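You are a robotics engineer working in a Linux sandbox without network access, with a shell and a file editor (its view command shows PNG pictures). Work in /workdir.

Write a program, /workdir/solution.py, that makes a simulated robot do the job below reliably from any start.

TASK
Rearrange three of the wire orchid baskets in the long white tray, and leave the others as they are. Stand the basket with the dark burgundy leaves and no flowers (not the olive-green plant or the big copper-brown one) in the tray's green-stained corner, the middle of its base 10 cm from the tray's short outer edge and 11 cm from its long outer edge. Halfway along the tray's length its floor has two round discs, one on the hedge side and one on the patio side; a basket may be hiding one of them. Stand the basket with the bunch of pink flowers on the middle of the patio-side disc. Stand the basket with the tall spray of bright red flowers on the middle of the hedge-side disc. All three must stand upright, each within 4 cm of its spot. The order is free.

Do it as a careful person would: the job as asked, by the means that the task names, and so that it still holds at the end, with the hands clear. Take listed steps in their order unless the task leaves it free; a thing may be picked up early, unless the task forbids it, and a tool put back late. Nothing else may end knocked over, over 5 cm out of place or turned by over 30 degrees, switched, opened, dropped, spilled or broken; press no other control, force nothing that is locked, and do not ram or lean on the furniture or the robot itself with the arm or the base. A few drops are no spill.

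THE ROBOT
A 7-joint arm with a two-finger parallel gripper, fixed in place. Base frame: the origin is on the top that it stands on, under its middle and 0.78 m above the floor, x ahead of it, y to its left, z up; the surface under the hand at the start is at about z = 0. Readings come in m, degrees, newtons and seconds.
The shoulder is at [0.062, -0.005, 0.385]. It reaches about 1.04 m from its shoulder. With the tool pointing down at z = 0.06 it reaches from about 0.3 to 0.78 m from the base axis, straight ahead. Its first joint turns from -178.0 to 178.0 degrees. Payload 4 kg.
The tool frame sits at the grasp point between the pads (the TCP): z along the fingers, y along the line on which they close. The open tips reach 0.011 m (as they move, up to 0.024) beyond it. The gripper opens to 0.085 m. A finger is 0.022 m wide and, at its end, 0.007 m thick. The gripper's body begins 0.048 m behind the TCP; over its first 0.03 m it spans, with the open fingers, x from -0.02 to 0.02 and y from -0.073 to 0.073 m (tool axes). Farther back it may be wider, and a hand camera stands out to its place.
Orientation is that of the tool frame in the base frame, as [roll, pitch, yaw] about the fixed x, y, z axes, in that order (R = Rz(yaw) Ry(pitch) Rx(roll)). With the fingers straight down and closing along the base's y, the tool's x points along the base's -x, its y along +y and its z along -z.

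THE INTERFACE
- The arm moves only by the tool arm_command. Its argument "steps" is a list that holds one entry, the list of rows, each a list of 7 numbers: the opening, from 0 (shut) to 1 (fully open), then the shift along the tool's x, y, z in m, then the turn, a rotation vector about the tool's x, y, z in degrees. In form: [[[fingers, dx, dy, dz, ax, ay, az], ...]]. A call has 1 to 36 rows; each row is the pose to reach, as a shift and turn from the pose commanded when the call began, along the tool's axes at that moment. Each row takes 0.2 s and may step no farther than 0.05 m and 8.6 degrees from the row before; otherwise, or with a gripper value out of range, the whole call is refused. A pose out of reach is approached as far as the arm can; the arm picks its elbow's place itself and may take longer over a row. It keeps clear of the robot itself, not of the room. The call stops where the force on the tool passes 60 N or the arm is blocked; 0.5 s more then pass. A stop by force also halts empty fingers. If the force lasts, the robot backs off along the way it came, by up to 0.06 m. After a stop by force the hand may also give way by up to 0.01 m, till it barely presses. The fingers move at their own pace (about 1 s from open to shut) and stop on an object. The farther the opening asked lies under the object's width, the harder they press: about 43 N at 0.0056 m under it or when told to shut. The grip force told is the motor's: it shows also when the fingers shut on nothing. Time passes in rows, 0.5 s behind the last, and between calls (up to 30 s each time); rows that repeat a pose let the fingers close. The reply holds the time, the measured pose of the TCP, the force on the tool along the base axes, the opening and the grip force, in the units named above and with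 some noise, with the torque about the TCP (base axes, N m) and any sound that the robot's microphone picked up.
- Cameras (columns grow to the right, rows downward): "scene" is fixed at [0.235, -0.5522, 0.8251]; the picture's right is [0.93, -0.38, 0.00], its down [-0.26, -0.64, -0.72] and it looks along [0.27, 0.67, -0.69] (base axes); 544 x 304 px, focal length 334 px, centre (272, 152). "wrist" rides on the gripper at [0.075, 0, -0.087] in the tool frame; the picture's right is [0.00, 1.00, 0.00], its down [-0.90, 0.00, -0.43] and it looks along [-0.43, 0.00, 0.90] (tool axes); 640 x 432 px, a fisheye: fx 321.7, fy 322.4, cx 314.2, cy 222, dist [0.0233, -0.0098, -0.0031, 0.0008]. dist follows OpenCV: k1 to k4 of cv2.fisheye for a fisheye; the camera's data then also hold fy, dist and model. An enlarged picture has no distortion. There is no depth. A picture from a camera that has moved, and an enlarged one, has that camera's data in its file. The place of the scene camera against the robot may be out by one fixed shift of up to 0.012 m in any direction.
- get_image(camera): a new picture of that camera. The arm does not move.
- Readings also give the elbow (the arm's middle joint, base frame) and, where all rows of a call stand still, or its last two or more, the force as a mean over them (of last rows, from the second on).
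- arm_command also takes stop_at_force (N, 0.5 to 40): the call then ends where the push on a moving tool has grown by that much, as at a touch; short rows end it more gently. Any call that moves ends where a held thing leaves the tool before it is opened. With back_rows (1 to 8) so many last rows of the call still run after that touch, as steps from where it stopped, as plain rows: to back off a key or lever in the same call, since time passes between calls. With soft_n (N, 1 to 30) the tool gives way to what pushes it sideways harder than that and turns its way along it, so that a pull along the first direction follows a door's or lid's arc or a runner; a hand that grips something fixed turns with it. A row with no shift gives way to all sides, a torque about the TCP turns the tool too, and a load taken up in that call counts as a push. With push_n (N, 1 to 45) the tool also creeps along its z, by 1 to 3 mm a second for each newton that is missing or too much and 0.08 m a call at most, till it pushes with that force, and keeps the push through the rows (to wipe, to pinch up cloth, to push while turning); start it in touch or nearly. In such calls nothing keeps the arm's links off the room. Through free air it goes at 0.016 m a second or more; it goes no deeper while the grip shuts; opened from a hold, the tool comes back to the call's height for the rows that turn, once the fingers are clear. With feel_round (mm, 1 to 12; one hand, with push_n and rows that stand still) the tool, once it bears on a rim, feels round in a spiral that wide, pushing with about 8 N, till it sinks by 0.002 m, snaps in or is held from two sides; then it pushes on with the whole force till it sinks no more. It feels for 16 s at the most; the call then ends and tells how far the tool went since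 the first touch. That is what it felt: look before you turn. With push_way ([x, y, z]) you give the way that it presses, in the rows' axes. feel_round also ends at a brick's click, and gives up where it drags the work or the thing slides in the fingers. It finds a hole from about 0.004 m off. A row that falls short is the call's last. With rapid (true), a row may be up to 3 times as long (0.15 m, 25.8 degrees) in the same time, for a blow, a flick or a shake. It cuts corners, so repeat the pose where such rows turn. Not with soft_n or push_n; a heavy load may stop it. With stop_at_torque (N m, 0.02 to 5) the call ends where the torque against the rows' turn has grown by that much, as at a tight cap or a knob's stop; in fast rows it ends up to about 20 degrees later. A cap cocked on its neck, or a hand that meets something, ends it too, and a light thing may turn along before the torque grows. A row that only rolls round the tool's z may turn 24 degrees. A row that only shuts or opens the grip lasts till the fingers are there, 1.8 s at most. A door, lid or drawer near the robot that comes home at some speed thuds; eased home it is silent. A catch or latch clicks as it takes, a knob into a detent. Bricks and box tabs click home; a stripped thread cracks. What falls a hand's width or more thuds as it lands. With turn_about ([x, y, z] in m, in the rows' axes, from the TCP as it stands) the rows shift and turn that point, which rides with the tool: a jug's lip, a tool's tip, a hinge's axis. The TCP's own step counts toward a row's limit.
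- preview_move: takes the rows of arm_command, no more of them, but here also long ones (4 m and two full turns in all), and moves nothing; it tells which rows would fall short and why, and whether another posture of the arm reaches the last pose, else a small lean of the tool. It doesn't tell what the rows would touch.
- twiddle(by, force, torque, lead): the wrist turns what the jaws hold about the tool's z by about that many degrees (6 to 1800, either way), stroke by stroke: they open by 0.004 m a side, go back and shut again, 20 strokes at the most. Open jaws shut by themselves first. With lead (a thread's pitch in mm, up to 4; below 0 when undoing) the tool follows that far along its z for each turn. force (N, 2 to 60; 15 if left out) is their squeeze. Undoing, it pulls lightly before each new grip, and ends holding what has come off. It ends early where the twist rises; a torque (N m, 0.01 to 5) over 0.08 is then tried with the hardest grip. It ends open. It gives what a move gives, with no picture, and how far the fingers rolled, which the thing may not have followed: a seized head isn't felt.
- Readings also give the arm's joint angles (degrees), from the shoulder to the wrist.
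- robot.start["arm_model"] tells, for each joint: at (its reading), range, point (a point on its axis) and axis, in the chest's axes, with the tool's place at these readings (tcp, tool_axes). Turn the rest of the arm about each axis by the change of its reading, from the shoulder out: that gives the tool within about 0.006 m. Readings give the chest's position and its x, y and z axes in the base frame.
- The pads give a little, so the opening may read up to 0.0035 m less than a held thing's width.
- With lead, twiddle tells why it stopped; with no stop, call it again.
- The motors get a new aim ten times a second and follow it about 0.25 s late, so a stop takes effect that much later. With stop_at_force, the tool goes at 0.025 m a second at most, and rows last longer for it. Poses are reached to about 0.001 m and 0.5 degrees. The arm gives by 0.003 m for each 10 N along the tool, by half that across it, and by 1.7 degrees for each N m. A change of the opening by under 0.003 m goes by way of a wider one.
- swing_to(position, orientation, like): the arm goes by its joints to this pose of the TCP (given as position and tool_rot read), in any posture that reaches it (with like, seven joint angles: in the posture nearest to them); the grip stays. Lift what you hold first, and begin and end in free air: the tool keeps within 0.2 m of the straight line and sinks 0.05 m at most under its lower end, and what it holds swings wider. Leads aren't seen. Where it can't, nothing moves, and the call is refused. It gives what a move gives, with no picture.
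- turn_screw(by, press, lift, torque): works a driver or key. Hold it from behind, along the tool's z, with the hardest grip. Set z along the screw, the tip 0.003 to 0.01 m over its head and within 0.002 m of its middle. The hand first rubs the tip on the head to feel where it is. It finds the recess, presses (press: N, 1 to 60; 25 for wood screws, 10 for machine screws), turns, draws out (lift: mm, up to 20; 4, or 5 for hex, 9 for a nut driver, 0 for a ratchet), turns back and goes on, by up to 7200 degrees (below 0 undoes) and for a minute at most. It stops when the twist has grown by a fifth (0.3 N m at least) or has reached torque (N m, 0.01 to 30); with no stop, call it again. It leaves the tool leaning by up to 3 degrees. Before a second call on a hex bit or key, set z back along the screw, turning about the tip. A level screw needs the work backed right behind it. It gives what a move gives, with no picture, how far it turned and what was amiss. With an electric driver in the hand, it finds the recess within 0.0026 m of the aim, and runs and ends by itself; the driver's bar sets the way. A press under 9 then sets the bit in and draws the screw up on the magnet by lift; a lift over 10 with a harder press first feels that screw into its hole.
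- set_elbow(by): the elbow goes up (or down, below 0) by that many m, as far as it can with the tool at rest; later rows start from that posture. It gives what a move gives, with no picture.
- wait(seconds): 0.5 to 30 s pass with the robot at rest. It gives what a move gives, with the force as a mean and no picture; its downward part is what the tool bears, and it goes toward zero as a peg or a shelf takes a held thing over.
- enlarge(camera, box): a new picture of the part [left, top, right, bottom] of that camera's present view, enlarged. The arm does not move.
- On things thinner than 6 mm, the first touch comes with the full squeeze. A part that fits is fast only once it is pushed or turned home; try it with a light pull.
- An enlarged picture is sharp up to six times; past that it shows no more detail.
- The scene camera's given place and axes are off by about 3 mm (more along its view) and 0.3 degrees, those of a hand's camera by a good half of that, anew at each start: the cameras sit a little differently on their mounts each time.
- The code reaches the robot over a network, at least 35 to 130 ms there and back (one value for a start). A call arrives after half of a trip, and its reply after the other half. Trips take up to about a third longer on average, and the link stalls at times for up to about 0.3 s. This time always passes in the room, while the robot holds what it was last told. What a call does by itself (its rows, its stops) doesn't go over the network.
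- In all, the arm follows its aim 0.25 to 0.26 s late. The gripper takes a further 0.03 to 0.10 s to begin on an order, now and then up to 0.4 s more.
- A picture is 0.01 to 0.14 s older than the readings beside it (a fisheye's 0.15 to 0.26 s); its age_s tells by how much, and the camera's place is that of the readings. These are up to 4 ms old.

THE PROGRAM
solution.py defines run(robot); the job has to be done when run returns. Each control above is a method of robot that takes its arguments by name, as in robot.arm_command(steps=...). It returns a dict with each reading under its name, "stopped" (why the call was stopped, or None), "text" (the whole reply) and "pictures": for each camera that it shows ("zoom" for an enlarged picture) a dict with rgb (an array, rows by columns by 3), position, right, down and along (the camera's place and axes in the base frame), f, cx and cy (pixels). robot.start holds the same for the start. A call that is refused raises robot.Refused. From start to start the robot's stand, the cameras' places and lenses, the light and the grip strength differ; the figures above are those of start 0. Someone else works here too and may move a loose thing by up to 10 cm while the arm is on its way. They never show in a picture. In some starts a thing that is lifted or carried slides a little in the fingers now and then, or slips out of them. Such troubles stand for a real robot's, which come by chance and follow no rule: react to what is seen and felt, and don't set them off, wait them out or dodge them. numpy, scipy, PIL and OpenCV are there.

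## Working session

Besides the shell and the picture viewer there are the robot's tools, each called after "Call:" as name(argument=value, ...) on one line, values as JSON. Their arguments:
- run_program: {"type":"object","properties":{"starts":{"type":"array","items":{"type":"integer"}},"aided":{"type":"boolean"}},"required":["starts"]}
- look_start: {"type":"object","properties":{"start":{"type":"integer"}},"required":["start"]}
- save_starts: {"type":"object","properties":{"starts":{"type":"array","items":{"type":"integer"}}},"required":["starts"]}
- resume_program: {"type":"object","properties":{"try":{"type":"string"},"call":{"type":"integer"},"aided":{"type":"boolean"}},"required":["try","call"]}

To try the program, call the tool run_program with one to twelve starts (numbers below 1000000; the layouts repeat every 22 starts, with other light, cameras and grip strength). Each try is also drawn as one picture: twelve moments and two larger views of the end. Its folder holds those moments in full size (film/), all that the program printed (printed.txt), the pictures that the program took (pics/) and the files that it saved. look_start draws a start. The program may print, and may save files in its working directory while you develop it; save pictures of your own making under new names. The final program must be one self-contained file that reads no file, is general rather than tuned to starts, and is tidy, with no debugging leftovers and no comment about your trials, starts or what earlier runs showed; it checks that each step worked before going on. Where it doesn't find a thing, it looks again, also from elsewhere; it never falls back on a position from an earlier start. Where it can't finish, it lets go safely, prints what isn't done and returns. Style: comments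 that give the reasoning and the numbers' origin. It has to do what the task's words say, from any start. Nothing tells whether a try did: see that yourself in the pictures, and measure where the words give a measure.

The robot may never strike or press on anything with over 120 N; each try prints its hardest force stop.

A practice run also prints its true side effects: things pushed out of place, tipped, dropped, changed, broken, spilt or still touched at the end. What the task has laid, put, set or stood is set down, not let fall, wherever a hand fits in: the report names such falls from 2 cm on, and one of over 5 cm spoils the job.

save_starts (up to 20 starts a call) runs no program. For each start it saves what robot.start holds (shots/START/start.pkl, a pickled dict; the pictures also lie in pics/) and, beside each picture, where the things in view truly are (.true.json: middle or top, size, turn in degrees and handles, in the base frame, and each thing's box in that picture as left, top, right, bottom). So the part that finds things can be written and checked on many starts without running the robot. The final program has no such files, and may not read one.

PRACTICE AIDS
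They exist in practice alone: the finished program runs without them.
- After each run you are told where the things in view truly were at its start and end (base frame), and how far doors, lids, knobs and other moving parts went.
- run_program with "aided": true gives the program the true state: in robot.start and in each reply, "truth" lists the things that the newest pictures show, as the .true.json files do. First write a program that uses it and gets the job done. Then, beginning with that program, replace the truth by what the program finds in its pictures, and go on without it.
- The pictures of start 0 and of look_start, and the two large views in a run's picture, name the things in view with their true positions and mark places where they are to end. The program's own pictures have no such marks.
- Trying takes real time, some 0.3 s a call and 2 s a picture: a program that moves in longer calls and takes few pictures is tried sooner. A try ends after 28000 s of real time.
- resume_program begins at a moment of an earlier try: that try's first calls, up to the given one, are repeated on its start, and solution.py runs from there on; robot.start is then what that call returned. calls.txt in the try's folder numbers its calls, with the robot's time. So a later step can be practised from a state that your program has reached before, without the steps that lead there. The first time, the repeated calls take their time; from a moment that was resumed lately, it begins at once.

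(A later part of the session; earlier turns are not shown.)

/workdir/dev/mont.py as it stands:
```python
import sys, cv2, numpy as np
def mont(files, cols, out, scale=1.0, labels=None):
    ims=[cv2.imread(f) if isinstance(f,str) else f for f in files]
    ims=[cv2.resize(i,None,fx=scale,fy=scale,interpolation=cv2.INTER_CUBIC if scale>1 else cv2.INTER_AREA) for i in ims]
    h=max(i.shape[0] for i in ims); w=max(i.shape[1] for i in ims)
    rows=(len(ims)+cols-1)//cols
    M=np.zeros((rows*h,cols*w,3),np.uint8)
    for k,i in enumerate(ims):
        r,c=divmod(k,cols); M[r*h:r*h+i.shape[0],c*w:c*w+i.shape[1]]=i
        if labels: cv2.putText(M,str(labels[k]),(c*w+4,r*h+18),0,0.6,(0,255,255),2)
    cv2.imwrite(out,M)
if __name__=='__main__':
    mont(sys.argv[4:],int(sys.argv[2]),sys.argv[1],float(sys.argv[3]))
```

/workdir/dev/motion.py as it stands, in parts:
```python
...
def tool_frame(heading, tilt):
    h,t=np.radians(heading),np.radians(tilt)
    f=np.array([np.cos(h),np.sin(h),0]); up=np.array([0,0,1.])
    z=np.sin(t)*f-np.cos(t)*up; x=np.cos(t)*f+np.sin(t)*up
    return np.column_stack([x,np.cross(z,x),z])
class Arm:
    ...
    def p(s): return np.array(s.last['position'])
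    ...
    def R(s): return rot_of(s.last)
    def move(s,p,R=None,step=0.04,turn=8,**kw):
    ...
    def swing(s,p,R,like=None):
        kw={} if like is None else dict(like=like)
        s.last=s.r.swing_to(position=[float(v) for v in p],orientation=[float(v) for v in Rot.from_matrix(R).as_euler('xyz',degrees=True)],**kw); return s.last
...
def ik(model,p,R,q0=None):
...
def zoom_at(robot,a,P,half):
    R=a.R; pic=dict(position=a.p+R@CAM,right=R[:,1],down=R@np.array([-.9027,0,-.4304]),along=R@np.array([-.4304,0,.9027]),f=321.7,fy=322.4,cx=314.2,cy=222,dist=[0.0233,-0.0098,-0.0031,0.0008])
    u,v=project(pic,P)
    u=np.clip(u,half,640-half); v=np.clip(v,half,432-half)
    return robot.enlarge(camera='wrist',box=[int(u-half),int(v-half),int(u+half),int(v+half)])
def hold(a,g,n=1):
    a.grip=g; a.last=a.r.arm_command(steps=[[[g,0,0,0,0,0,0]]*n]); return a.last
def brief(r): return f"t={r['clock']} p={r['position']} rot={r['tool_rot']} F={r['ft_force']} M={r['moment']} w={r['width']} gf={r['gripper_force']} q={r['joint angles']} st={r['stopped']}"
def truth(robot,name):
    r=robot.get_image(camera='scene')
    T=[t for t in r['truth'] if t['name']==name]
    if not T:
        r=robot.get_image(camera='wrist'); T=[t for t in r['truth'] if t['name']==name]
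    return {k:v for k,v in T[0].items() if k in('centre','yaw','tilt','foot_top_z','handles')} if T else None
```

Call:
run_program(starts=[1], aided=true)

```text
start 1: the program ran to its end; ended at 105 s after 77 calls; force stops 0; side effects: none; picture: runs/006_start1/film.png
truly, at the start (base frame, m): burgundy orchid basket middle [0.598, 0.093, 0.143], turned -102.0 degrees; green tray corner top [0.315, -0.18, 0.005], turned -135.0 degrees; red velvet basket middle [0.825, 0.04, 0.134], turned -127.0 degrees; middle back tray disc top [0.713, -0.025, 0.014], turned -135.0 degrees; rose skirt basket middle [0.735, 0.243, 0.134], turned -132.0 degrees; middle front tray disc top [0.598, 0.093, 0.014], turned -135.0 degrees; dalmatian label middle [0.603, 0.122, 0.163], turned to -0.1 degrees (shut -35.0, open 50.0); burgundy orchid middle [0.579, 0.111, 0.103], turned -102.0 degrees; rose skirt label middle [0.729, 0.22, 0.15], turned to -0.0 degrees (shut -35.0, open 50.0); plant tray middle [0.666, 0.05, 0.028], turned -135.0 degrees
truly, at the end (base frame, m): burgundy orchid basket middle [0.571, 0.117, 0.143], turned -115.0 degrees; green tray corner top [0.315, -0.18, 0.005], turned -135.0 degrees; red velvet basket middle [0.825, 0.04, 0.134], turned -127.0 degrees; middle back tray disc top [0.713, -0.025, 0.014], turned -135.0 degrees; rose skirt basket middle [0.735, 0.243, 0.134], turned -132.0 degrees; middle front tray disc top [0.597, 0.093, 0.014], turned -135.0 degrees; dalmatian label middle [0.582, 0.143, 0.162], turned to -1.9 degrees (shut -35.0, open 50.0); rose skirt label middle [0.729, 0.22, 0.15], turned to -0.0 degrees (shut -35.0, open 50.0); burgundy orchid middle [0.56, 0.137, 0.106], turned -114.0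 degrees; golden fan label middle [0.832, 0.181, 0.15], turned to -0.0 degrees (shut -35.0, open 50.0); red velvet label middle [0.83, 0.007, 0.15], turned to -0.1 degrees (shut -35.0, open 50.0); plant tray middle [0.666, 0.05, 0.028], turned -135.0 degrees; rose skirt orchid middle [0.725, 0.266, 0.076], turned -132.0 degrees; lava stone middle [0.808, 0.171, 0.049], turned 1.0 degrees; lava stone middle [0.83, 0.153, 0.049], turned 155.0 degrees; lava stone middle [0.82, 0.194, 0.05], turned -127.0 degrees
truly, parts that move: dalmatian label turns from -35 (shut) to 50 (open) degrees: -0.1 at the start, -2.9 to -0.1 on the way, -1.9 at the end; rose skirt label turns from -35 (shut) to 50 (open) degrees: -0 at the start, -0 to -0 on the way, -0 at the end; red velvet label turns from -35 (shut) to 50 (open) degrees: -0.1 at the start, -0.1 to -0.1 on the way, -0.1 at the end; golden fan label turns from -35 (shut) to 50 (open) degrees: -0 at the start, -0 to -0 on the way, -0 at the end
by as much as was asked; the commanded pose now lies on the row's line, as far along as the tool got
open t=84.5 p=[0.5991, 0.0949, 0.2368] rot=[-179.8, -20.1, 8.8] F=[-0.6, -0.2, 0.2] M=[0.0, 0.0, 0.0] w=0.0851 gf=0.1 q=[7.1, 30.9, -4.0, 103.2, 5.3, 25.9, -5.8] st=None

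TEST 135 0 0.024 {'centre': [0.577, 0.111, 0.143], 'yaw': -102.0, 'tilt': 0, 'foot_top_z': [0.013, 0.272], 'handles': [[0.577, 0.111, 0.237]]}
down t=91.7 p=[0.5771, 0.1114, 0.2607] rot=[179.7, 0.2, 32.9] F=[0.2, 0.2, -0.1] M=[-0.01, 0.02, -0.01] w=0.0851 gf=0.1 q=[6.2, 37.6, -10.3, 81.3, 7.5, 61.8, 15.0] st=None
shut t=93.9 p=[0.5788, 0.1133, 0.2718] rot=[179.6, -0.5, 33.5] F=[-0.3, -0.2, 16.4] M=[-0.29, -0.06, -0.04] w=0.0077 gf=9.3 q=[6.1, 36.8, -10.6, 80.7, 7.4, 62.6, 15.5] st=None
shut t=95.4 p=[0.5793, 0.1122, 0.2715] rot=[179.4, -0.6, 33.4] F=[-0.7, -1.2, 14.3] M=[-0.06, -0.11, 0.03] w=0.0072 gf=26.3 q=[6.1, 36.7, -10.5, 80.9, 7.5, 62.3, 15.4] st=None
{'centre': [0.577, 0.11, 0.143], 'yaw': -111.0, 'tilt': 0, 'foot_top_z': [0.013, 0.272], 'handles': [[0.577, 0.11, 0.236]]}
up t=96.8 p=[0.5775, 0.111, 0.2853] rot=[-179.4, 0.8, 32.9] F=[0.0, -0.6, -4.3] M=[-0.04, -0.06, -0.01] w=0.0065 gf=26.6 q=[5.6, 36.8, -10.8, 78.0, 6.6, 66.8, 15.9] st=None
06, -0.01]
width: 0.0065
gripper_force: 26.6
joint angles: [5.6, 36.8, -10.8, 78.0, 6.6, 66.8, 15.9]
elbow: [0.3094, 0.0188, 0.7209]
joints allow a turn about the tool's z of: [240.0, -190.0]
chest position: [0.0, 0.0001, 0.3849]
chest axes: [[1.0, 0.0, -0.0001], [0.0, 1.0, 0.0], [0.0001, 0.0, 1.0]]
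up t=98.3 p=[0.5775, 0.1113, 0.2856] rot=[-179.4, 0.7, 33.0] F=[-0.3, 0.6, -2.6] M=[-0.05, -0.03, 0.0] w=0.0065 gf=27.0 q=[5.7, 36.7, -10.8, 78.1, 6.6, 66.7, 15.9] st=None
wait t=99.9 p=[0.5775, 0.1114, 0.2856] rot=[-179.4, 0.7, 33.0] F=[-0.2, 0.0, -4.4] M=[-0.05, -0.02, -0.02] w=0.0065 gf=26.9 q=[5.7, 36.7, -10.8, 78.1, 6.6, 66.7, 15.9] st=None
{'centre': [0.571, 0.116, 0.157], 'yaw': -114.0, 'tilt': 4, 'foot_top_z': [0.023, 0.29], 'handles': [[0.574, 0.11, 0.25]]}
set t=101.5 p=[0.5782, 0.1109, 0.2747] rot=[-179.6, 0.2, 32.9] F=[0.5, -0.8, -2.1] M=[-0.11, -0.04, 0.0] w=0.0065 gf=26.9 q=[5.6, 37.1, -10.7, 79.6, 6.8, 64.3, 15.8] st=stopped in row 4: the force on the tool changed by as much as was asked; the commanded pose now lies on the row's line, as far along as the tool got
open t=103.3 p=[0.5778, 0.1108, 0.2748] rot=[-179.8, 0.1, 32.9] F=[-1.0, -0.8, -0.3] M=[0.01, 0.03, -0.02] w=0.085 gf=0.0 q=[5.7, 36.9, -10.6, 79.8, 6.9, 64.1, 15.6] st=None
```

```bash
cd /workdir && grep -E "^(TEST|down|shut|up|wait|set|open|\{)" runs/006_start1/printed.txt | sed 's/ q=\[[^]]*\]//; s/: the force on the tool changed.*//' ; P=runs/006_start1/pics; F=($P/*zoom.png); python3 dev/mont.py dev/a.png 3 0.8 ${F[0]} ${F[2]} ${F[4]} ${F[6]} ${F[8]};  python3 dev/mont.py dev/b.png 3 1 ${F[1]} ${F[3]} ${F[5]} ${F[7]} ${F[9]}
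```

```text
TEST 90 0 0.0 {'centre': [0.598, 0.093, 0.143], 'yaw': -102.0, 'tilt': 0, 'foot_top_z': [0.013, 0.272], 'handles': [[0.598, 0.093, 0.237]]}
down t=16.2 p=[0.5992, 0.0939, 0.2371] rot=[-179.8, -0.1, -11.8] F=[0.4, 0.1, 0.9] M=[0.02, 0.05, 0.03] w=0.0853 gf=0.0 st=None
shut t=17.8 p=[0.5991, 0.0937, 0.2372] rot=[-179.9, -0.1, -11.9] F=[-0.3, 0.0, 0.5] M=[-0.04, 0.02, 0.0] w=0.0243 gf=26.8 st=None
shut t=19.4 p=[0.5991, 0.0938, 0.2372] rot=[-179.9, -0.1, -11.8] F=[0.4, -0.5, -0.2] M=[-0.04, 0.01, 0.02] w=0.0243 gf=26.3 st=None
{'centre': [0.599, 0.094, 0.143], 'yaw': -102.0, 'tilt': 0, 'foot_top_z': [0.013, 0.272], 'handles': [[0.599, 0.094, 0.237]]}
up t=20.8 p=[0.5989, 0.094, 0.2621] rot=[-179.9, 0.1, -11.8] F=[-0.5, 0.3, -2.8] M=[0.01, 0.01, 0.0] w=0.0243 gf=26.8 st=None
up t=22.3 p=[0.599, 0.094, 0.262] rot=[-179.9, 0.1, -11.8] F=[0.9, -0.5, -3.1] M=[0.01, 0.01, 0.01] w=0.0243 gf=27.2 st=None
wait t=23.9 p=[0.599, 0.094, 0.262] rot=[-179.9, 0.1, -11.8] F=[-0.7, -0.5, -3.8] M=[-0.02, 0.04, -0.02] w=0.0243 gf=26.8 st=None
{'centre': [0.599, 0.094, 0.168], 'yaw': -102.0, 'tilt': 0, 'foot_top_z': [0.038, 0.297], 'handles': [[0.599, 0.094, 0.261]]}
set t=26.1 p=[0.5991, 0.0946, 0.2373] rot=[-179.8, 0.0, -12.3] F=[0.1, 0.8, -2.9] M=[0.05, -0.04, 0.0] w=0.0243 gf=26.5 st=stopped in row 6
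open t=27.7 p=[0.599, 0.0941, 0.2373] rot=[180.0, 0.1, -12.3] F=[0.5, 0.1, -0.1] M=[-0.03, 0.01, -0.03] w=0.0853 gf=0.1 st=None
TEST 90 20 0.0 {'centre': [0.599, 0.094, 0.143], 'yaw': -102.0, 'tilt': 0, 'foot_top_z': [0.013, 0.272], 'handles': [[0.599, 0.094, 0.237]]}
down t=34.7 p=[0.5985, 0.0939, 0.2366] rot=[179.8, -19.9, -12.0] F=[-0.5, -0.5, 0.3] M=[-0.02, -0.02, 0.0] w=0.0853 gf=0.0 st=None
shut t=36.3 p=[0.5988, 0.0942, 0.2371] rot=[179.9, -20.0, -12.1] F=[-0.1, -0.1, -0.4] M=[0.01, -0.02, 0.0] w=0.0306 gf=26.3 st=None
shut t=38.0 p=[0.5987, 0.0942, 0.2371] rot=[179.9, -20.0, -12.1] F=[0.7, 0.5, 0.7] M=[0.03, -0.06, -0.02] w=0.0306 gf=26.5 st=None
{'centre': [0.598, 0.094, 0.143], 'yaw': -102.0, 'tilt': 0, 'foot_top_z': [0.013, 0.272], 'handles': [[0.598, 0.094, 0.237]]}
up t=39.3 p=[0.5987, 0.0942, 0.2615] rot=[-179.9, -20.0, -12.1] F=[-0.3, 0.5, -4.0] M=[0.0, -0.03, -0.01] w=0.0306 gf=26.9 st=None
up t=40.9 p=[0.5989, 0.0944, 0.2618] rot=[-179.9, -20.0, -12.1] F=[-0.2, -0.2, -3.9] M=[-0.01, 0.01, 0.02] w=0.0306 gf=26.7 st=None
wait t=42.4 p=[0.5989, 0.0944, 0.2619] rot=[-179.9, -20.0, -12.1] F=[-0.1, 0.4, -3.3] M=[0.01, -0.04, 0.0] w=0.0306 gf=26.8 st=None
{'centre': [0.598, 0.095, 0.168], 'yaw': -102.0, 'tilt': 0, 'foot_top_z': [0.038, 0.297], 'handles': [[0.598, 0.095, 0.261]]}
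set t=44.6 p=[0.5984, 0.0945, 0.237] rot=[-179.9, -20.0, -12.1] F=[-0.5, -0.4, -2.4] M=[-0.02, -0.01, -0.01] w=0.0306 gf=26.8 st=stopped in row 6
open t=46.2 p=[0.5988, 0.0943, 0.2369] rot=[-179.9, -20.1, -11.7] F=[-0.1, -0.7, 0.0] M=[0.01, 0.02, 0.01] w=0.0853 gf=0.0 st=None
TEST 135 0 0.0 {'centre': [0.597, 0.095, 0.143], 'yaw': -103.0, 'tilt': 0, 'foot_top_z': [0.013, 0.272], 'handles': [[0.597, 0.095, 0.237]]}
down t=54.1 p=[0.597, 0.095, 0.237] rot=[-179.9, 0.3, 32.1] F=[-0.7, 0.5, -0.8] M=[-0.04, 0.04, -0.02] w=0.0853 gf=0.1 st=None
shut t=55.8 p=[0.5965, 0.0954, 0.237] rot=[-180.0, 0.3, 32.1] F=[-1.2, -0.2, 0.2] M=[0.01, -0.03, -0.01] w=0.0641 gf=26.5 st=None
shut t=57.4 p=[0.5965, 0.0954, 0.237] rot=[-180.0, 0.3, 32.1] F=[0.2, 0.3, 0.6] M=[-0.02, 0.03, 0.01] w=0.0641 gf=26.9 st=None
{'centre': [0.598, 0.095, 0.143], 'yaw': -103.0, 'tilt': 0, 'foot_top_z': [0.013, 0.272], 'handles': [[0.598, 0.095, 0.237]]}
up t=58.7 p=[0.5969, 0.0949, 0.2618] rot=[-179.9, 0.0, 32.1] F=[0.6, -0.1, -3.5] M=[0.03, 0.01, 0.03] w=0.0641 gf=27.0 st=None
up t=60.3 p=[0.5971, 0.0948, 0.2619] rot=[-179.9, 0.0, 32.1] F=[0.0, -0.7, -4.4] M=[0.0, 0.0, 0.01] w=0.0641 gf=26.4 st=None
wait t=61.8 p=[0.5971, 0.0948, 0.2619] rot=[-179.9, 0.0, 32.1] F=[0.3, 0.4, -3.1] M=[-0.03, -0.01, -0.01] w=0.0641 gf=26.5 st=None
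{'centre': [0.598, 0.095, 0.168], 'yaw': -103.0, 'tilt': 0, 'foot_top_z': [0.038, 0.298], 'handles': [[0.598, 0.094, 0.262]]}
set t=64.0 p=[0.5976, 0.0954, 0.2369] rot=[180.0, -0.1, 32.1] F=[0.4, 0.1, -2.5] M=[-0.06, 0.02, 0.0] w=0.0641 gf=27.1 st=stopped in row 6
open t=65.2 p=[0.5977, 0.0955, 0.2369] rot=[180.0, -0.1, 32.1] F=[0.6, -0.1, 0.3] M=[0.02, 0.01, -0.02] w=0.0851 gf=0.2 st=None
TEST 112 20 0.0 {'centre': [0.599, 0.095, 0.143], 'yaw': -103.0, 'tilt': 0, 'foot_top_z': [0.013, 0.272], 'handles': [[0.599, 0.095, 0.237]]}
down t=72.5 p=[0.5988, 0.0951, 0.2363] rot=[179.9, -19.7, 9.1] F=[0.3, 0.2, -0.4] M=[-0.04, -0.03, -0.02] w=0.0851 gf=0.0 st=None
shut t=74.5 p=[0.5991, 0.0947, 0.236] rot=[-179.9, -19.5, 9.1] F=[-0.1, 0.5, 0.9] M=[0.07, 0.18, -0.02] w=0.026 gf=27.0 st=None
shut t=76.1 p=[0.5989, 0.0947, 0.236] rot=[-180.0, -19.6, 9.1] F=[-0.5, 0.2, 0.3] M=[0.06, 0.14, 0.02] w=0.026 gf=26.6 st=None
{'centre': [0.6, 0.095, 0.143], 'yaw': -81.0, 'tilt': 0, 'foot_top_z': [0.013, 0.273], 'handles': [[0.6, 0.095, 0.237]]}
up t=77.4 p=[0.598, 0.0951, 0.2603] rot=[179.6, -20.1, 9.2] F=[-0.7, 0.6, -3.4] M=[0.01, 0.01, 0.0] w=0.026 gf=26.5 st=None
up t=79.0 p=[0.5982, 0.0942, 0.2613] rot=[179.6, -20.1, 9.2] F=[-0.2, 0.5, -4.1] M=[-0.01, 0.02, 0.0] w=0.026 gf=26.6 st=None
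wait t=80.6 p=[0.5982, 0.0942, 0.2613] rot=[179.6, -20.1, 9.2] F=[0.1, 0.0, -4.3] M=[-0.01, 0.01, -0.01] w=0.026 gf=27.4 st=None
{'centre': [0.601, 0.093, 0.168], 'yaw': -81.0, 'tilt': 1, 'foot_top_z': [0.037, 0.299], 'handles': [[0.599, 0.094, 0.262]]}
set t=82.8 p=[0.5991, 0.0952, 0.2365] rot=[-179.9, -19.9, 9.1] F=[1.1, 0.7, -2.7] M=[0.04, 0.02, -0.01] w=0.026 gf=26.4 st=stopped in row 6
open t=84.5 p=[0.5991, 0.0949, 0.2368] rot=[-179.8, -20.1, 8.8] F=[-0.6, -0.2, 0.2] M=[0.0, 0.0, 0.0] w=0.0851 gf=0.1 st=None
TEST 135 0 0.024 {'centre': [0.577, 0.111, 0.143], 'yaw': -102.0, 'tilt': 0, 'foot_top_z': [0.013, 0.272], 'handles': [[0.577, 0.111, 0.237]]}
down t=91.7 p=[0.5771, 0.1114, 0.2607] rot=[179.7, 0.2, 32.9] F=[0.2, 0.2, -0.1] M=[-0.01, 0.02, -0.01] w=0.0851 gf=0.1 st=None
shut t=93.9 p=[0.5788, 0.1133, 0.2718] rot=[179.6, -0.5, 33.5] F=[-0.3, -0.2, 16.4] M=[-0.29, -0.06, -0.04] w=0.0077 gf=9.3 st=None
shut t=95.4 p=[0.5793, 0.1122, 0.2715] rot=[179.4, -0.6, 33.4] F=[-0.7, -1.2, 14.3] M=[-0.06, -0.11, 0.03] w=0.0072 gf=26.3 st=None
{'centre': [0.577, 0.11, 0.143], 'yaw': -111.0, 'tilt': 0, 'foot_top_z': [0.013, 0.272], 'handles': [[0.577, 0.11, 0.236]]}
up t=96.8 p=[0.5775, 0.111, 0.2853] rot=[-179.4, 0.8, 32.9] F=[0.0, -0.6, -4.3] M=[-0.04, -0.06, -0.01] w=0.0065 gf=26.6 st=None
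up t=98.3 p=[0.5775, 0.1113, 0.2856] rot=[-179.4, 0.7, 33.0] F=[-0.3, 0.6, -2.6] M=[-0.05, -0.03, 0.0] w=0.0065 gf=27.0 st=None
wait t=99.9 p=[0.5775, 0.1114, 0.2856] rot=[-179.4, 0.7, 33.0] F=[-0.2, 0.0, -4.4] M=[-0.05, -0.02, -0.02] w=0.0065 gf=26.9 st=None
{'centre': [0.571, 0.116, 0.157], 'yaw': -114.0, 'tilt': 4, 'foot_top_z': [0.023, 0.29], 'handles': [[0.574, 0.11, 0.25]]}
set t=101.5 p=[0.5782, 0.1109, 0.2747] rot=[-179.6, 0.2, 32.9] F=[0.5, -0.8, -2.1] M=[-0.11, -0.04, 0.0] w=0.0065 gf=26.9 st=stopped in row 4
open t=103.3 p=[0.5778, 0.1108, 0.2748] rot=[-179.8, 0.1, 32.9] F=[-1.0, -0.8, -0.3] M=[0.01, 0.03, -0.02] w=0.085 gf=0.0 st=None
```

View /workdir/dev/a.png

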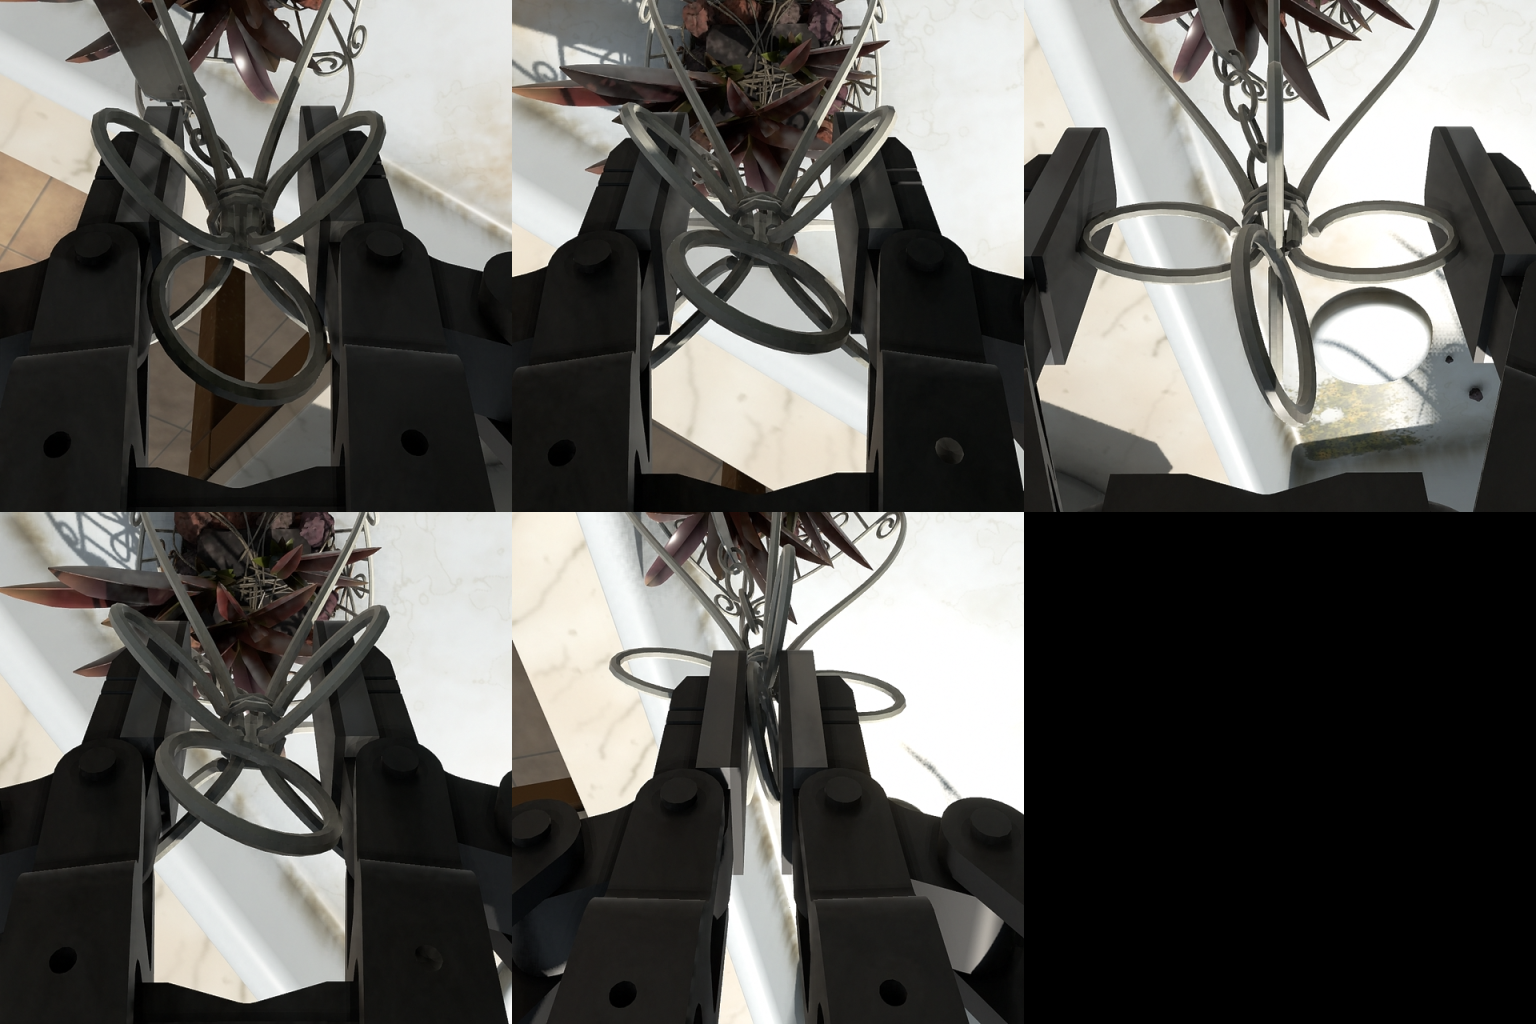

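```bash
cd /workdir && ls runs/006_start1/film; sed -n 56,68p runs/006_start1/calls.txt; tail -5 runs/006_start1/printed.txt | cut -c1-200; ls runs/006_start1/pics | tail -30
```

```text
00_0s.png
01_11s.png
02_24s.png
03_29s.png
04_38s.png
05_48s.png
06_57s.png
07_67s.png
08_76s.png
09_86s.png
10_96s.png
11_105s.png
56 79.0 s arm_command
57 80.6 s wait
58 80.6 s get_image
59 80.7 s enlarge
60 82.8 s arm_command
61 84.5 s arm_command
62 86.1 s arm_command
63 86.1 s get_image
64 87.5 s arm_command
65 91.7 s arm_command
66 93.9 s arm_command
67 95.4 s arm_command
68 95.5 s get_image
up t=98.3 p=[0.5775, 0.1113, 0.2856] rot=[-179.4, 0.7, 33.0] F=[-0.3, 0.6, -2.6] M=[-0.05, -0.03, 0.0] w=0.0065 gf=27.0 q=[5.7, 36.7, -10.8, 78.1, 6.6, 66.7, 15.9] st=None
wait t=99.9 p=[0.5775, 0.1114, 0.2856] rot=[-179.4, 0.7, 33.0] F=[-0.2, 0.0, -4.4] M=[-0.05, -0.02, -0.02] w=0.0065 gf=26.9 q=[5.7, 36.7, -10.8, 78.1, 6.6, 66.7, 15.9] st=None
{'centre': [0.571, 0.116, 0.157], 'yaw': -114.0, 'tilt': 4, 'foot_top_z': [0.023, 0.29], 'handles': [[0.574, 0.11, 0.25]]}
set t=101.5 p=[0.5782, 0.1109, 0.2747] rot=[-179.6, 0.2, 32.9] F=[0.5, -0.8, -2.1] M=[-0.11, -0.04, 0.0] w=0.0065 gf=26.9 q=[5.6, 37.1, -10.7, 79.6, 6.8, 64.3, 15.8] st=stopped in row 4: the force on 
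open t=103.3 p=[0.5778, 0.1108, 0.2748] rot=[-179.8, 0.1, 32.9] F=[-1.0, -0.8, -0.3] M=[0.01, 0.03, -0.02] w=0.085 gf=0.0 q=[5.7, 36.9, -10.6, 79.8, 6.9, 64.1, 15.6] st=None
038_scene.json
038_scene.png
044_scene.json
044_scene.png
045_zoom.json
045_zoom.png
049_scene.json
049_scene.png
050_zoom.json
050_zoom.png
054_scene.json
054_scene.png
060_scene.json
060_scene.png
061_zoom.json
061_zoom.png
065_scene.json
065_scene.png
066_zoom.json
066_zoom.png
071_scene.json
071_scene.png
077_scene.json
077_scene.png
078_zoom.json
078_zoom.png
082_scene.json
082_scene.png
083_zoom.json
083_zoom.png
```

View /workdir/runs/006_start1/film.png

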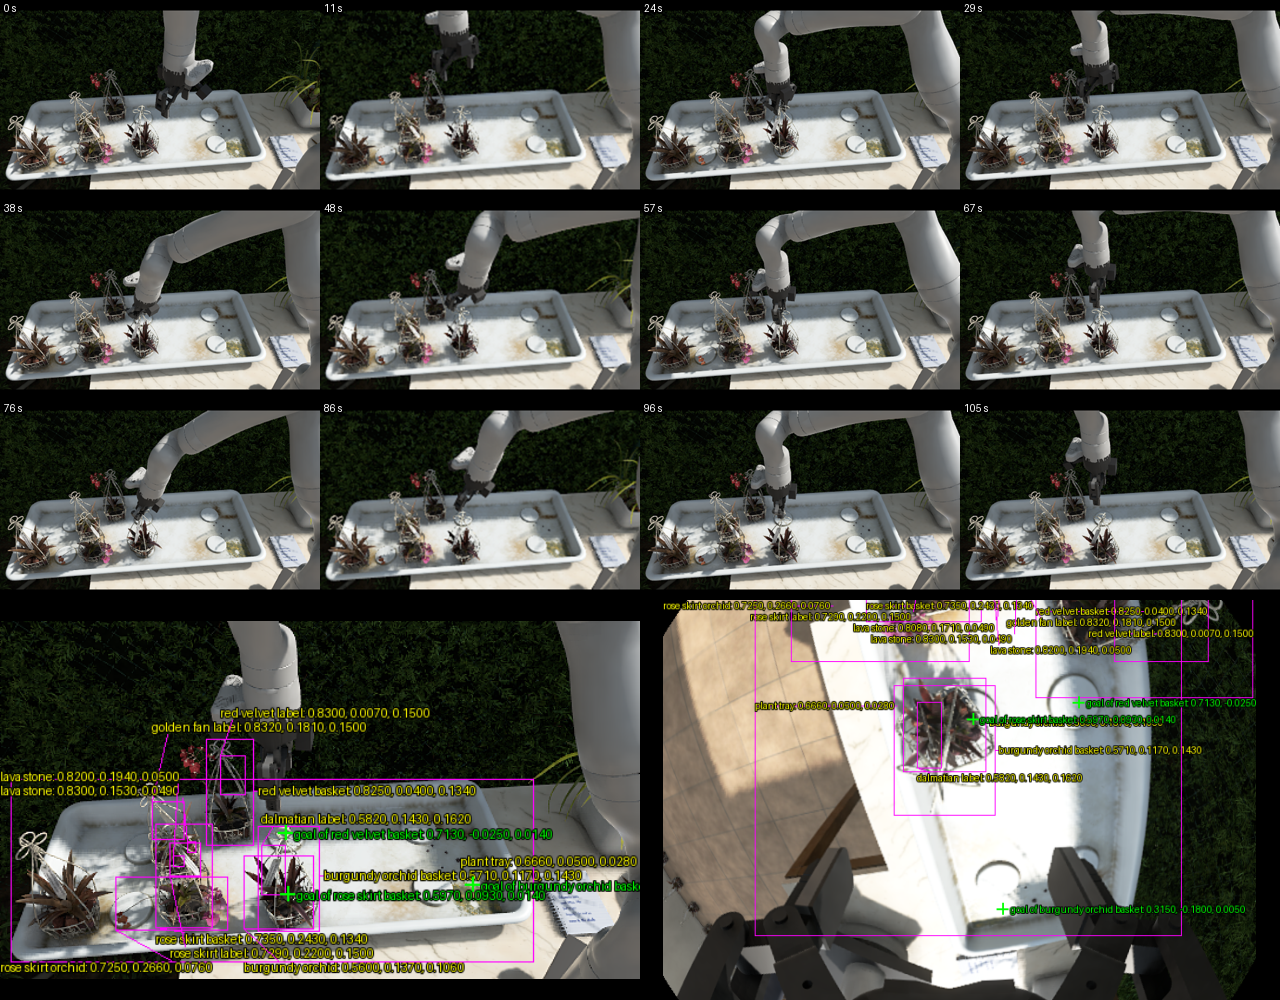

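```bash
cd /workdir && cat dev/motion.py > solution.py; cat >> solution.py <<'E'
def run(robot):
    a=Arm(robot); name='burgundy orchid basket'; R=a.R
    print(truth(robot,name))
    r=hold(a,1.0); print('open',brief(r)); print(truth(robot,name))
    zoom_at(robot,a,a.p,110)
    for i in range(6):
        r=a.move(a.p-R[:,2]*0.015,R,step=0.02); print(r['position'],r['ft_force'],truth(robot,name))
    robot.wait(seconds=2); print(truth(robot,name))
E
```

```text
(no output)
```

Call:
resume_program(try="runs/006_start1", call=60, aided=true)

```text
start 1: the program ran to its end; ended at 92 s after 18 calls; force stops 0; side effects: none; picture: runs/007_start1/film.png
truly, at the start (base frame, m): burgundy orchid basket middle [0.598, 0.093, 0.143], turned -102.0 degrees; green tray corner top [0.315, -0.18, 0.005], turned -135.0 degrees; red velvet basket middle [0.825, 0.04, 0.134], turned -127.0 degrees; middle back tray disc top [0.713, -0.025, 0.014], turned -135.0 degrees; rose skirt basket middle [0.735, 0.243, 0.134], turned -132.0 degrees; middle front tray disc top [0.598, 0.093, 0.014], turned -135.0 degrees; dalmatian label middle [0.603, 0.122, 0.163], turned to -0.1 degrees (shut -35.0, open 50.0); burgundy orchid middle [0.579, 0.111, 0.103], turned -102.0 degrees; rose skirt label middle [0.729, 0.22, 0.15], turned to -0.0 degrees (shut -35.0, open 50.0); plant tray middle [0.666, 0.05, 0.028], turned -135.0 degrees
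truly, at the end (base frame, m): burgundy orchid basket middle [0.588, 0.111, 0.143], turned -104.0 degrees; green tray corner top [0.315, -0.18, 0.005], turned -135.0 degrees; red velvet basket middle [0.825, 0.041, 0.134], turned -127.0 degrees; middle back tray disc top [0.713, -0.025, 0.014], turned -135.0 degrees; rose skirt basket middle [0.735, 0.243, 0.134], turned -132.0 degrees; dalmatian label middle [0.594, 0.136, 0.161], turned to -3.4 degrees (shut -35.0, open 50.0); rose skirt label middle [0.729, 0.22, 0.15], turned to -0.0 degrees (shut -35.0, open 50.0); burgundy orchid middle [0.57, 0.131, 0.103], turned -103.0 degrees; plant tray middle [0.666, 0.05, 0.028], turned -135.0 degrees; red velvet label middle [0.83, 0.007, 0.15], turned to -0.1 degrees (shut -35.0, open 50.0); golden fan label middle [0.832, 0.181, 0.15], turned to -0.0 degrees (shut -35.0, open 50.0); rose skirt orchid middle [0.725, 0.266, 0.076], turned -132.0 degrees; lava stone middle [0.808, 0.171, 0.049], turned 1.0 degrees; lava stone middle [0.83, 0.153, 0.049], turned 155.0 degrees; lava stone middle [0.82, 0.194, 0.05], turned -127.0 degrees; red velvet orchid middle [0.826, 0.052, 0.149], turned -127.0 degrees
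truly, parts that move: dalmatian label turns from -35 (shut) to 50 (open) degrees: -0.1 at the start, -3.7 to -0.1 on the way, -3.4 at the end; rose skirt label turns from -35 (shut) to 50 (open) degrees: -0 at the start, -0 to -0 on the way, -0 at the end; red velvet label turns from -35 (shut) to 50 (open) degrees: -0.1 at the start, -0.1 to -0.1 on the way, -0.1 at the end; golden fan label turns from -35 (shut) to 50 (open) degrees: -0 at the start, -0 to -0 on the way, -0 at the end
{'centre': [0.6, 0.095, 0.143], 'yaw': -81.0, 'tilt': 1, 'foot_top_z': [0.013, 0.273], 'handles': [[0.599, 0.095, 0.237]]}
open t=84.2 p=[0.5984, 0.0948, 0.2369] rot=[-179.8, -20.1, 8.6] F=[0.3, -0.5, -0.3] M=[0.0, 0.02, -0.01] w=0.0851 gf=0.1 q=[7.2, 30.9, -4.0, 103.3, 5.4, 25.8, -6.0] st=None
{'centre': [0.588, 0.111, 0.143], 'yaw': -104.0, 'tilt': 0, 'foot_top_z': [0.013, 0.272], 'handles': [[0.588, 0.111, 0.237]]}
[0.5928, 0.0939, 0.2501] [-0.5, -0.4, -0.3] {'centre': [0.588, 0.111, 0.143], 'yaw': -104.0, 'tilt': 0, 'foot_top_z': [0.013, 0.272], 'handles': [[0.588, 0.111, 0.237]]}
[0.5889, 0.0935, 0.2652] [0.7, 0.6, 0.3] {'centre': [0.588, 0.111, 0.143], 'yaw': -104.0, 'tilt': 0, 'foot_top_z': [0.013, 0.272], 'handles': [[0.588, 0.111, 0.237]]}
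[0.5838, 0.0929, 0.2791] [0.3, -0.3, -0.1] {'centre': [0.588, 0.111, 0.143], 'yaw': -104.0, 'tilt': 0, 'foot_top_z': [0.013, 0.272], 'handles': [[0.588, 0.111, 0.237]]}
[0.5787, 0.0924, 0.2929] [0.0, -0.3, 0.3] {'centre': [0.588, 0.111, 0.143], 'yaw': -104.0, 'tilt': 0, 'foot_top_z': [0.013, 0.272], 'handles': [[0.588, 0.111, 0.237]]}
[0.5725, 0.0909, 0.3071] [0.6, 0.0, 0.5] {'centre': [0.588, 0.111, 0.143], 'yaw': -104.0, 'tilt': 0, 'foot_top_z': [0.013, 0.272], 'handles': [[0.588, 0.111, 0.237]]}
[0.567, 0.0903, 0.3209] [0.1, 0.0, -0.1] {'centre': [0.588, 0.111, 0.143], 'yaw': -104.0, 'tilt': 0, 'foot_top_z': [0.013, 0.272], 'handles': [[0.588, 0.111, 0.237]]}
{'centre': [0.588, 0.111, 0.143], 'yaw': -104.0, 'tilt': 0, 'foot_top_z': [0.013, 0.272], 'handles': [[0.588, 0.111, 0.237]]}
```

```bash
cd /workdir && python3 - <<'E'
import json,glob
seen={}
for f in glob.glob('shots/*/pics/*.true.json'):
    s=int(f.split('/')[1])
    for t in json.load(open(f))['things']:
        if s%3==0 and s<13: seen.setdefault((t['name'],tuple(t.get('centre',t.get('top')))),t)
for k,t in sorted(seen.items()):
    if 'leaf' not in k[0]: print({a:b for a,b in t.items() if a!='box'})
E
cat dev/motion.py > solution.py; cat >> solution.py <<'E'
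def all_truth(robot):
    r=robot.get_image(camera='wrist'); T={t['name']:t for t in r['truth']}
    r=robot.get_image(camera='scene'); T.update({t['name']:t for t in r['truth']})
    return T
def show(robot,key):
    T=all_truth(robot)
    for n,t in T.items():
        if n.startswith(key) and 'yaw' in t: print('   ',n,t['centre'],t['yaw'],t['tilt'],t['foot_top_z'],t.get('handles'))
    return T
def run(robot):
    a=Arm(robot); M=robot.start['arm_model']
    T={t['name']:t for t in robot.start['truth']}
    a.move(a.p*[1,1,0]+[0,0,0.45])
    first=True
    tray=T['plant tray']; goals={'burgundy':T['green tray corner']['top'],'red':T['middle back tray disc']['top'],'rose':T['burgundy orchid basket']['centre'][:2]+[0.014]}
    for key,name,dyaw,tilt,dturn in [('burgundy','burgundy orchid basket',90,0,-33),('red','red velvet basket',135,42,0),('rose','rose skirt basket',135,35,0)]:
        t=T[name]; print('\nTEST',name,dyaw,tilt,t)
        K=np.array(t['handles'][0]); off=K[:2]-t['centre'][:2]
        R=tool_frame(t['yaw']+dyaw,tilt); p=K-R[:,2]*0.09
        if first:
            q,e=ik(M,p+[0,0,0.1],R); a.swing(p+[0,0,0.1],R,like=[float(v) for v in q]); first=False
        a.move(p*[1,1,0]+[0,0,0.40],R); a.move(p,R); 
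        zoom_at(robot,a,K,110); t=show(robot,key)[name]; K=np.array(t['handles'][0])
        r=a.move(K,R,step=0.01,stop_at_force=4); print('down',brief(r))
        zoom_at(robot,a,K,170); show(robot,key)
        r=hold(a,0.0); print('shut',brief(r)); show(robot,key)
        zoom_at(robot,a,K,170)
        r=a.move(a.p+[0,0,0.025],R,step=0.01); print('up',brief(r))
        r=robot.wait(seconds=1); print('wait',brief(r)); show(robot,key)
        g=np.array(goals[key]); R2=tool_frame(t['yaw']+dyaw+dturn,tilt)
        r=a.move([*(g[:2]+off),a.p[2]],R2,step=0.015); print('carry',brief(r)); show(robot,key)
        zoom_at(robot,a,a.p-[0,0,0.1],170)
        r=a.move(a.p-[0,0,0.04],R2,step=0.003,stop_at_force=2.5); print('set',brief(r)); show(robot,key)
        r=hold(a,1.0); print('open',brief(r)); show(robot,key)
        a.move(a.p-R2[:,2]*0.09,R2,step=0.02); show(robot,key)
        a.move(a.p*[1,1,0]+[0,0,0.40])
    r=robot.preview_move(steps=[[[1,0,0,0.6,0,0,0]]]); print(r)
E
```

```text
{'name': 'burgundy orchid', 'centre': [0.65, 0.182, 0.103], 'size': [0.123, 0.127, 0.174], 'yaw': -102.0, 'tilt': 0, 'foot_top_z': [0.016, 0.19]}
{'name': 'burgundy orchid basket', 'centre': [0.668, 0.163, 0.143], 'size': [0.104, 0.104, 0.259], 'yaw': -102.0, 'tilt': 0, 'foot_top_z': [0.013, 0.272], 'handles': [[0.668, 0.163, 0.237]]}
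{'name': 'dalmatian label', 'centre': [0.673, 0.193, 0.163], 'moves': 'turns', 'axis': [0.98, -0.17, 0.0], 'pivot': [0.668, 0.163, 0.23], 'now': -0.1, 'shut_open': [-35.0, 50.0]}
{'name': 'golden fan label', 'centre': [0.903, 0.252, 0.15], 'moves': 'turns', 'axis': [-0.87, 0.5, 0.0], 'pivot': [0.912, 0.268, 0.221], 'now': -0.0, 'shut_open': [-35.0, 50.0]}
{'name': 'green tray corner', 'top': [0.385, -0.11, 0.005], 'size': [0.086, 0.13], 'yaw': -135.0}
{'name': 'middle back tray disc', 'top': [0.783, 0.045, 0.014], 'size': [0.086, 0.086], 'yaw': -135.0}
{'name': 'middle front tray disc', 'top': [0.668, 0.163, 0.014], 'size': [0.086, 0.086], 'yaw': -135.0}
{'name': 'plant tray', 'centre': [0.736, 0.121, 0.028], 'size': [1.0, 0.401, 0.056], 'yaw': -135.0, 'tilt': 0, 'foot_top_z': [0.0, 0.056]}
{'name': 'red velvet basket', 'centre': [0.896, 0.111, 0.134], 'size': [0.104, 0.104, 0.259], 'yaw': -127.0, 'tilt': 0, 'foot_top_z': [0.004, 0.263], 'handles': [[0.91, 0.094, 0.228]]}
{'name': 'rose skirt basket', 'centre': [0.806, 0.314, 0.134], 'size': [0.104, 0.104, 0.259], 'yaw': -132.0, 'tilt': 0, 'foot_top_z': [0.004, 0.263], 'handles': [[0.803, 0.308, 0.228]]}
{'name': 'rose skirt label', 'centre': [0.8, 0.291, 0.15], 'moves': 'turns', 'axis': [-0.98, 0.17, 0.0], 'pivot': [0.803, 0.308, 0.221], 'now': -0.0, 'shut_open': [-35.0, 50.0]}
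{'name': 'rose skirt orchid', 'centre': [0.796, 0.337, 0.076], 'size': [0.181, 0.129, 0.136], 'yaw': -132.0, 'tilt': 0, 'foot_top_z': [0.007, 0.144]}
```

Call:
run_program(starts=[0], aided=true)

```text
start 0: the program ran to its end; ended at 82 s after 96 calls; force stops 0; side effects: none; picture: runs/008_start0/film.png
truly, at the start (base frame, m): burgundy orchid basket middle [0.668, 0.163, 0.143], turned -102.0 degrees; green tray corner top [0.385, -0.11, 0.005], turned -135.0 degrees; red velvet basket middle [0.896, 0.111, 0.134], turned -127.0 degrees; middle back tray disc top [0.783, 0.045, 0.014], turned -135.0 degrees; rose skirt basket middle [0.806, 0.314, 0.134], turned -132.0 degrees; dalmatian label middle [0.673, 0.193, 0.163], turned to -0.1 degrees (shut -35.0, open 50.0); burgundy orchid middle [0.65, 0.182, 0.103], turned -102.0 degrees; rose skirt label middle [0.8, 0.291, 0.15], turned to -0.0 degrees (shut -35.0, open 50.0); plant tray middle [0.736, 0.121, 0.028], turned -135.0 degrees; rose skirt orchid middle [0.796, 0.337, 0.076], turned -132.0 degrees
truly, at the end (base frame, m): burgundy orchid basket middle [0.387, -0.11, 0.134], turned -135.0 degrees; green tray corner top [0.385, -0.11, 0.005], turned -135.0 degrees; red velvet basket middle [0.866, 0.084, 0.134], turned -136.0 degrees; middle back tray disc top [0.783, 0.045, 0.014], turned -135.0 degrees; rose skirt basket middle [0.67, 0.164, 0.143], turned -132.0 degrees; middle front tray disc top [0.668, 0.163, 0.014], turned -135.0 degrees; rose skirt label middle [0.664, 0.141, 0.159], turned to -0.5 degrees (shut -35.0, open 50.0); rose skirt orchid middle [0.66, 0.188, 0.085], turned -132.0 degrees; red velvet label middle [0.872, 0.057, 0.148],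 turned to -7.0 degrees (shut -35.0, open 50.0); golden fan label middle [0.903, 0.252, 0.15], turned to -0.1 degrees (shut -35.0, open 50.0); dalmatian label middle [0.407, -0.089, 0.153], turned to -1.2 degrees (shut -35.0, open 50.0); plant tray middle [0.736, 0.121, 0.028], turned -135.0 degrees; red velvet orchid middle [0.867, 0.095, 0.149], turned -136.0 degrees; lava stone middle [0.879, 0.241, 0.049], turned 2.0 degrees
truly, parts that move: dalmatian label turns from -35 (shut) to 50 (open) degrees: -0.1 at the start, -1.2 to -0.1 on the way, -1.2 at the end; rose skirt label turns from -35 (shut) to 50 (open) degrees: -0 at the start, -0.5 to -0 on the way, -0.5 at the end; red velvet label turns from -35 (shut) to 50 (open) degrees: -0.1 at the start, -7 to -0.1 on the way, -7 at the end; golden fan label turns from -35 (shut) to 50 (open) degrees: -0 at the start, -0.1 to -0 on the way, -0.1 at the end; long orchid leaf turns from -60 (shut) to 70 (open) degrees: -0 at the start, -0 to -0 on the way, -0 at the end; long orchid leaf turns from -60 (shut) to 70 (open) degrees: -0 at the start, -0 to -0 on the way, -0 at the end; long orchid leaf turns from -60 (shut) to 70 (open) degrees: -0 at the start, -0 to -0 on the way, -0 at the end; long orchid leaf turns from -60 (shut) to 70 (open) degrees: 0 at the start, 0 to 0 on the way, 0 at the end
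 joint 4 at its end (1 is at the shoulder); short by 0.046 m and 0.0 degrees; no clear posture reaches the last pose from here)', 'would fall short': 'row 1 (row 1: joint 4 at its end (1 is at the shoulder); short by 0.046 m and 0.0 degrees; no clear posture reaches the last pose from here)', 'truth': [{'name': 'burgundy orchid basket', 'centre': [0.387, -0.11, 0.134], 'size': [0.104, 0.104, 0.259], 'yaw': -135.0, 'tilt': 0, 'foot_top_z': [0.004, 0.263], 'handles': [[0.387, -0.11, 0.228]]}, {'name': 'green tray corner', 'top': [0.385, -0.11, 0.005], 'size': [0.086, 0.13], 'yaw': -135.0}, {'name': 'red velvet basket', 'centre': [0.866, 0.084, 0.134], 'size': [0.104, 0.104, 0.259], 'yaw': -136.0, 'tilt': 0, 'foot_top_z': [0.004, 0.263], 'handles': [[0.878, 0.065, 0.228]]}, {'name': 'middle back tray disc', 'top': [0.783, 0.045, 0.014], 'size': [0.086, 0.086], 'yaw': -135.0}, {'name': 'rose skirt basket', 'centre': [0.67, 0.164, 0.143], 'size': [0.104, 0.104, 0.259], 'yaw': -132.0, 'tilt': 0, 'foot_top_z': [0.013, 0.272], 'handles': [[0.667, 0.158, 0.237]]}, {'name': 'middle front tray disc', 'top': [0.668, 0.163, 0.014], 'size': [0.086, 0.086], 'yaw': -135.0}, {'name': 'rose skirt label', 'centre': [0.664, 0.141, 0.159], 'moves': 'turns', 'axis': [-0.99, 0.17, 0.0], 'pivot': [0.667, 0.158, 0.23], 'now': -0.5, 'shut_open': [-35.0, 50.0]}, {'name': 'rose skirt orchid', 'centre': [0.66, 0.188, 0.085], 'size': [0.181, 0.129, 0.136], 'yaw': -132.0, 'tilt': 0, 'foot_top_z': [0.016, 0.153]}, {'name': 'red velvet label', 'centre': [0.872, 0.057, 0.148], 'moves': 'turns', 'axis': [-0.78, 0.63, 0.0], 'pivot': [0.878, 0.065, 0.221], 'now': -7.0, 'shut_open': [-35.0, 50.0]}, {'name': 'golden fan label', 'centre': [0.903, 0.252, 0.15], 'moves': 'turns', 'axis': [-0.87, 0.5, 0.0], 'pivot':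 [0.912, 0.268, 0.221], 'now': -0.1, 'shut_open': [-35.0, 50.0]}, {'name': 'dalmatian label', 'centre': [0.407, -0.089, 0.153], 'moves': 'turns', 'axis': [0.73, -0.69, 0.0], 'pivot': [0.387, -0.11, 0.221], 'now': -1.2, 'shut_open': [-35.0, 50.0]}, {'name': 'plant tray', 'centre': [0.736, 0.121, 0.028], 'size': [1.0, 0.401, 0.056], 'yaw': -135.0, 'tilt': 0, 'foot_top_z': [0.0, 0.056]}, {'name': 'red velvet orchid', 'centre': [0.867, 0.095, 0.149], 'size': [0.114, 0.097, 0.282], 'yaw': -136.0, 'tilt': 0, 'foot_top_z': [0.007, 0.29]}, {'name': 'lava stone', 'centre': [0.879, 0.241, 0.049], 'size': [0.024, 0.022, 0.019], 'yaw': 2.0, 'tilt': 0, 'foot_top_z': [0.039, 0.059]}], 'pictures': {}}
```

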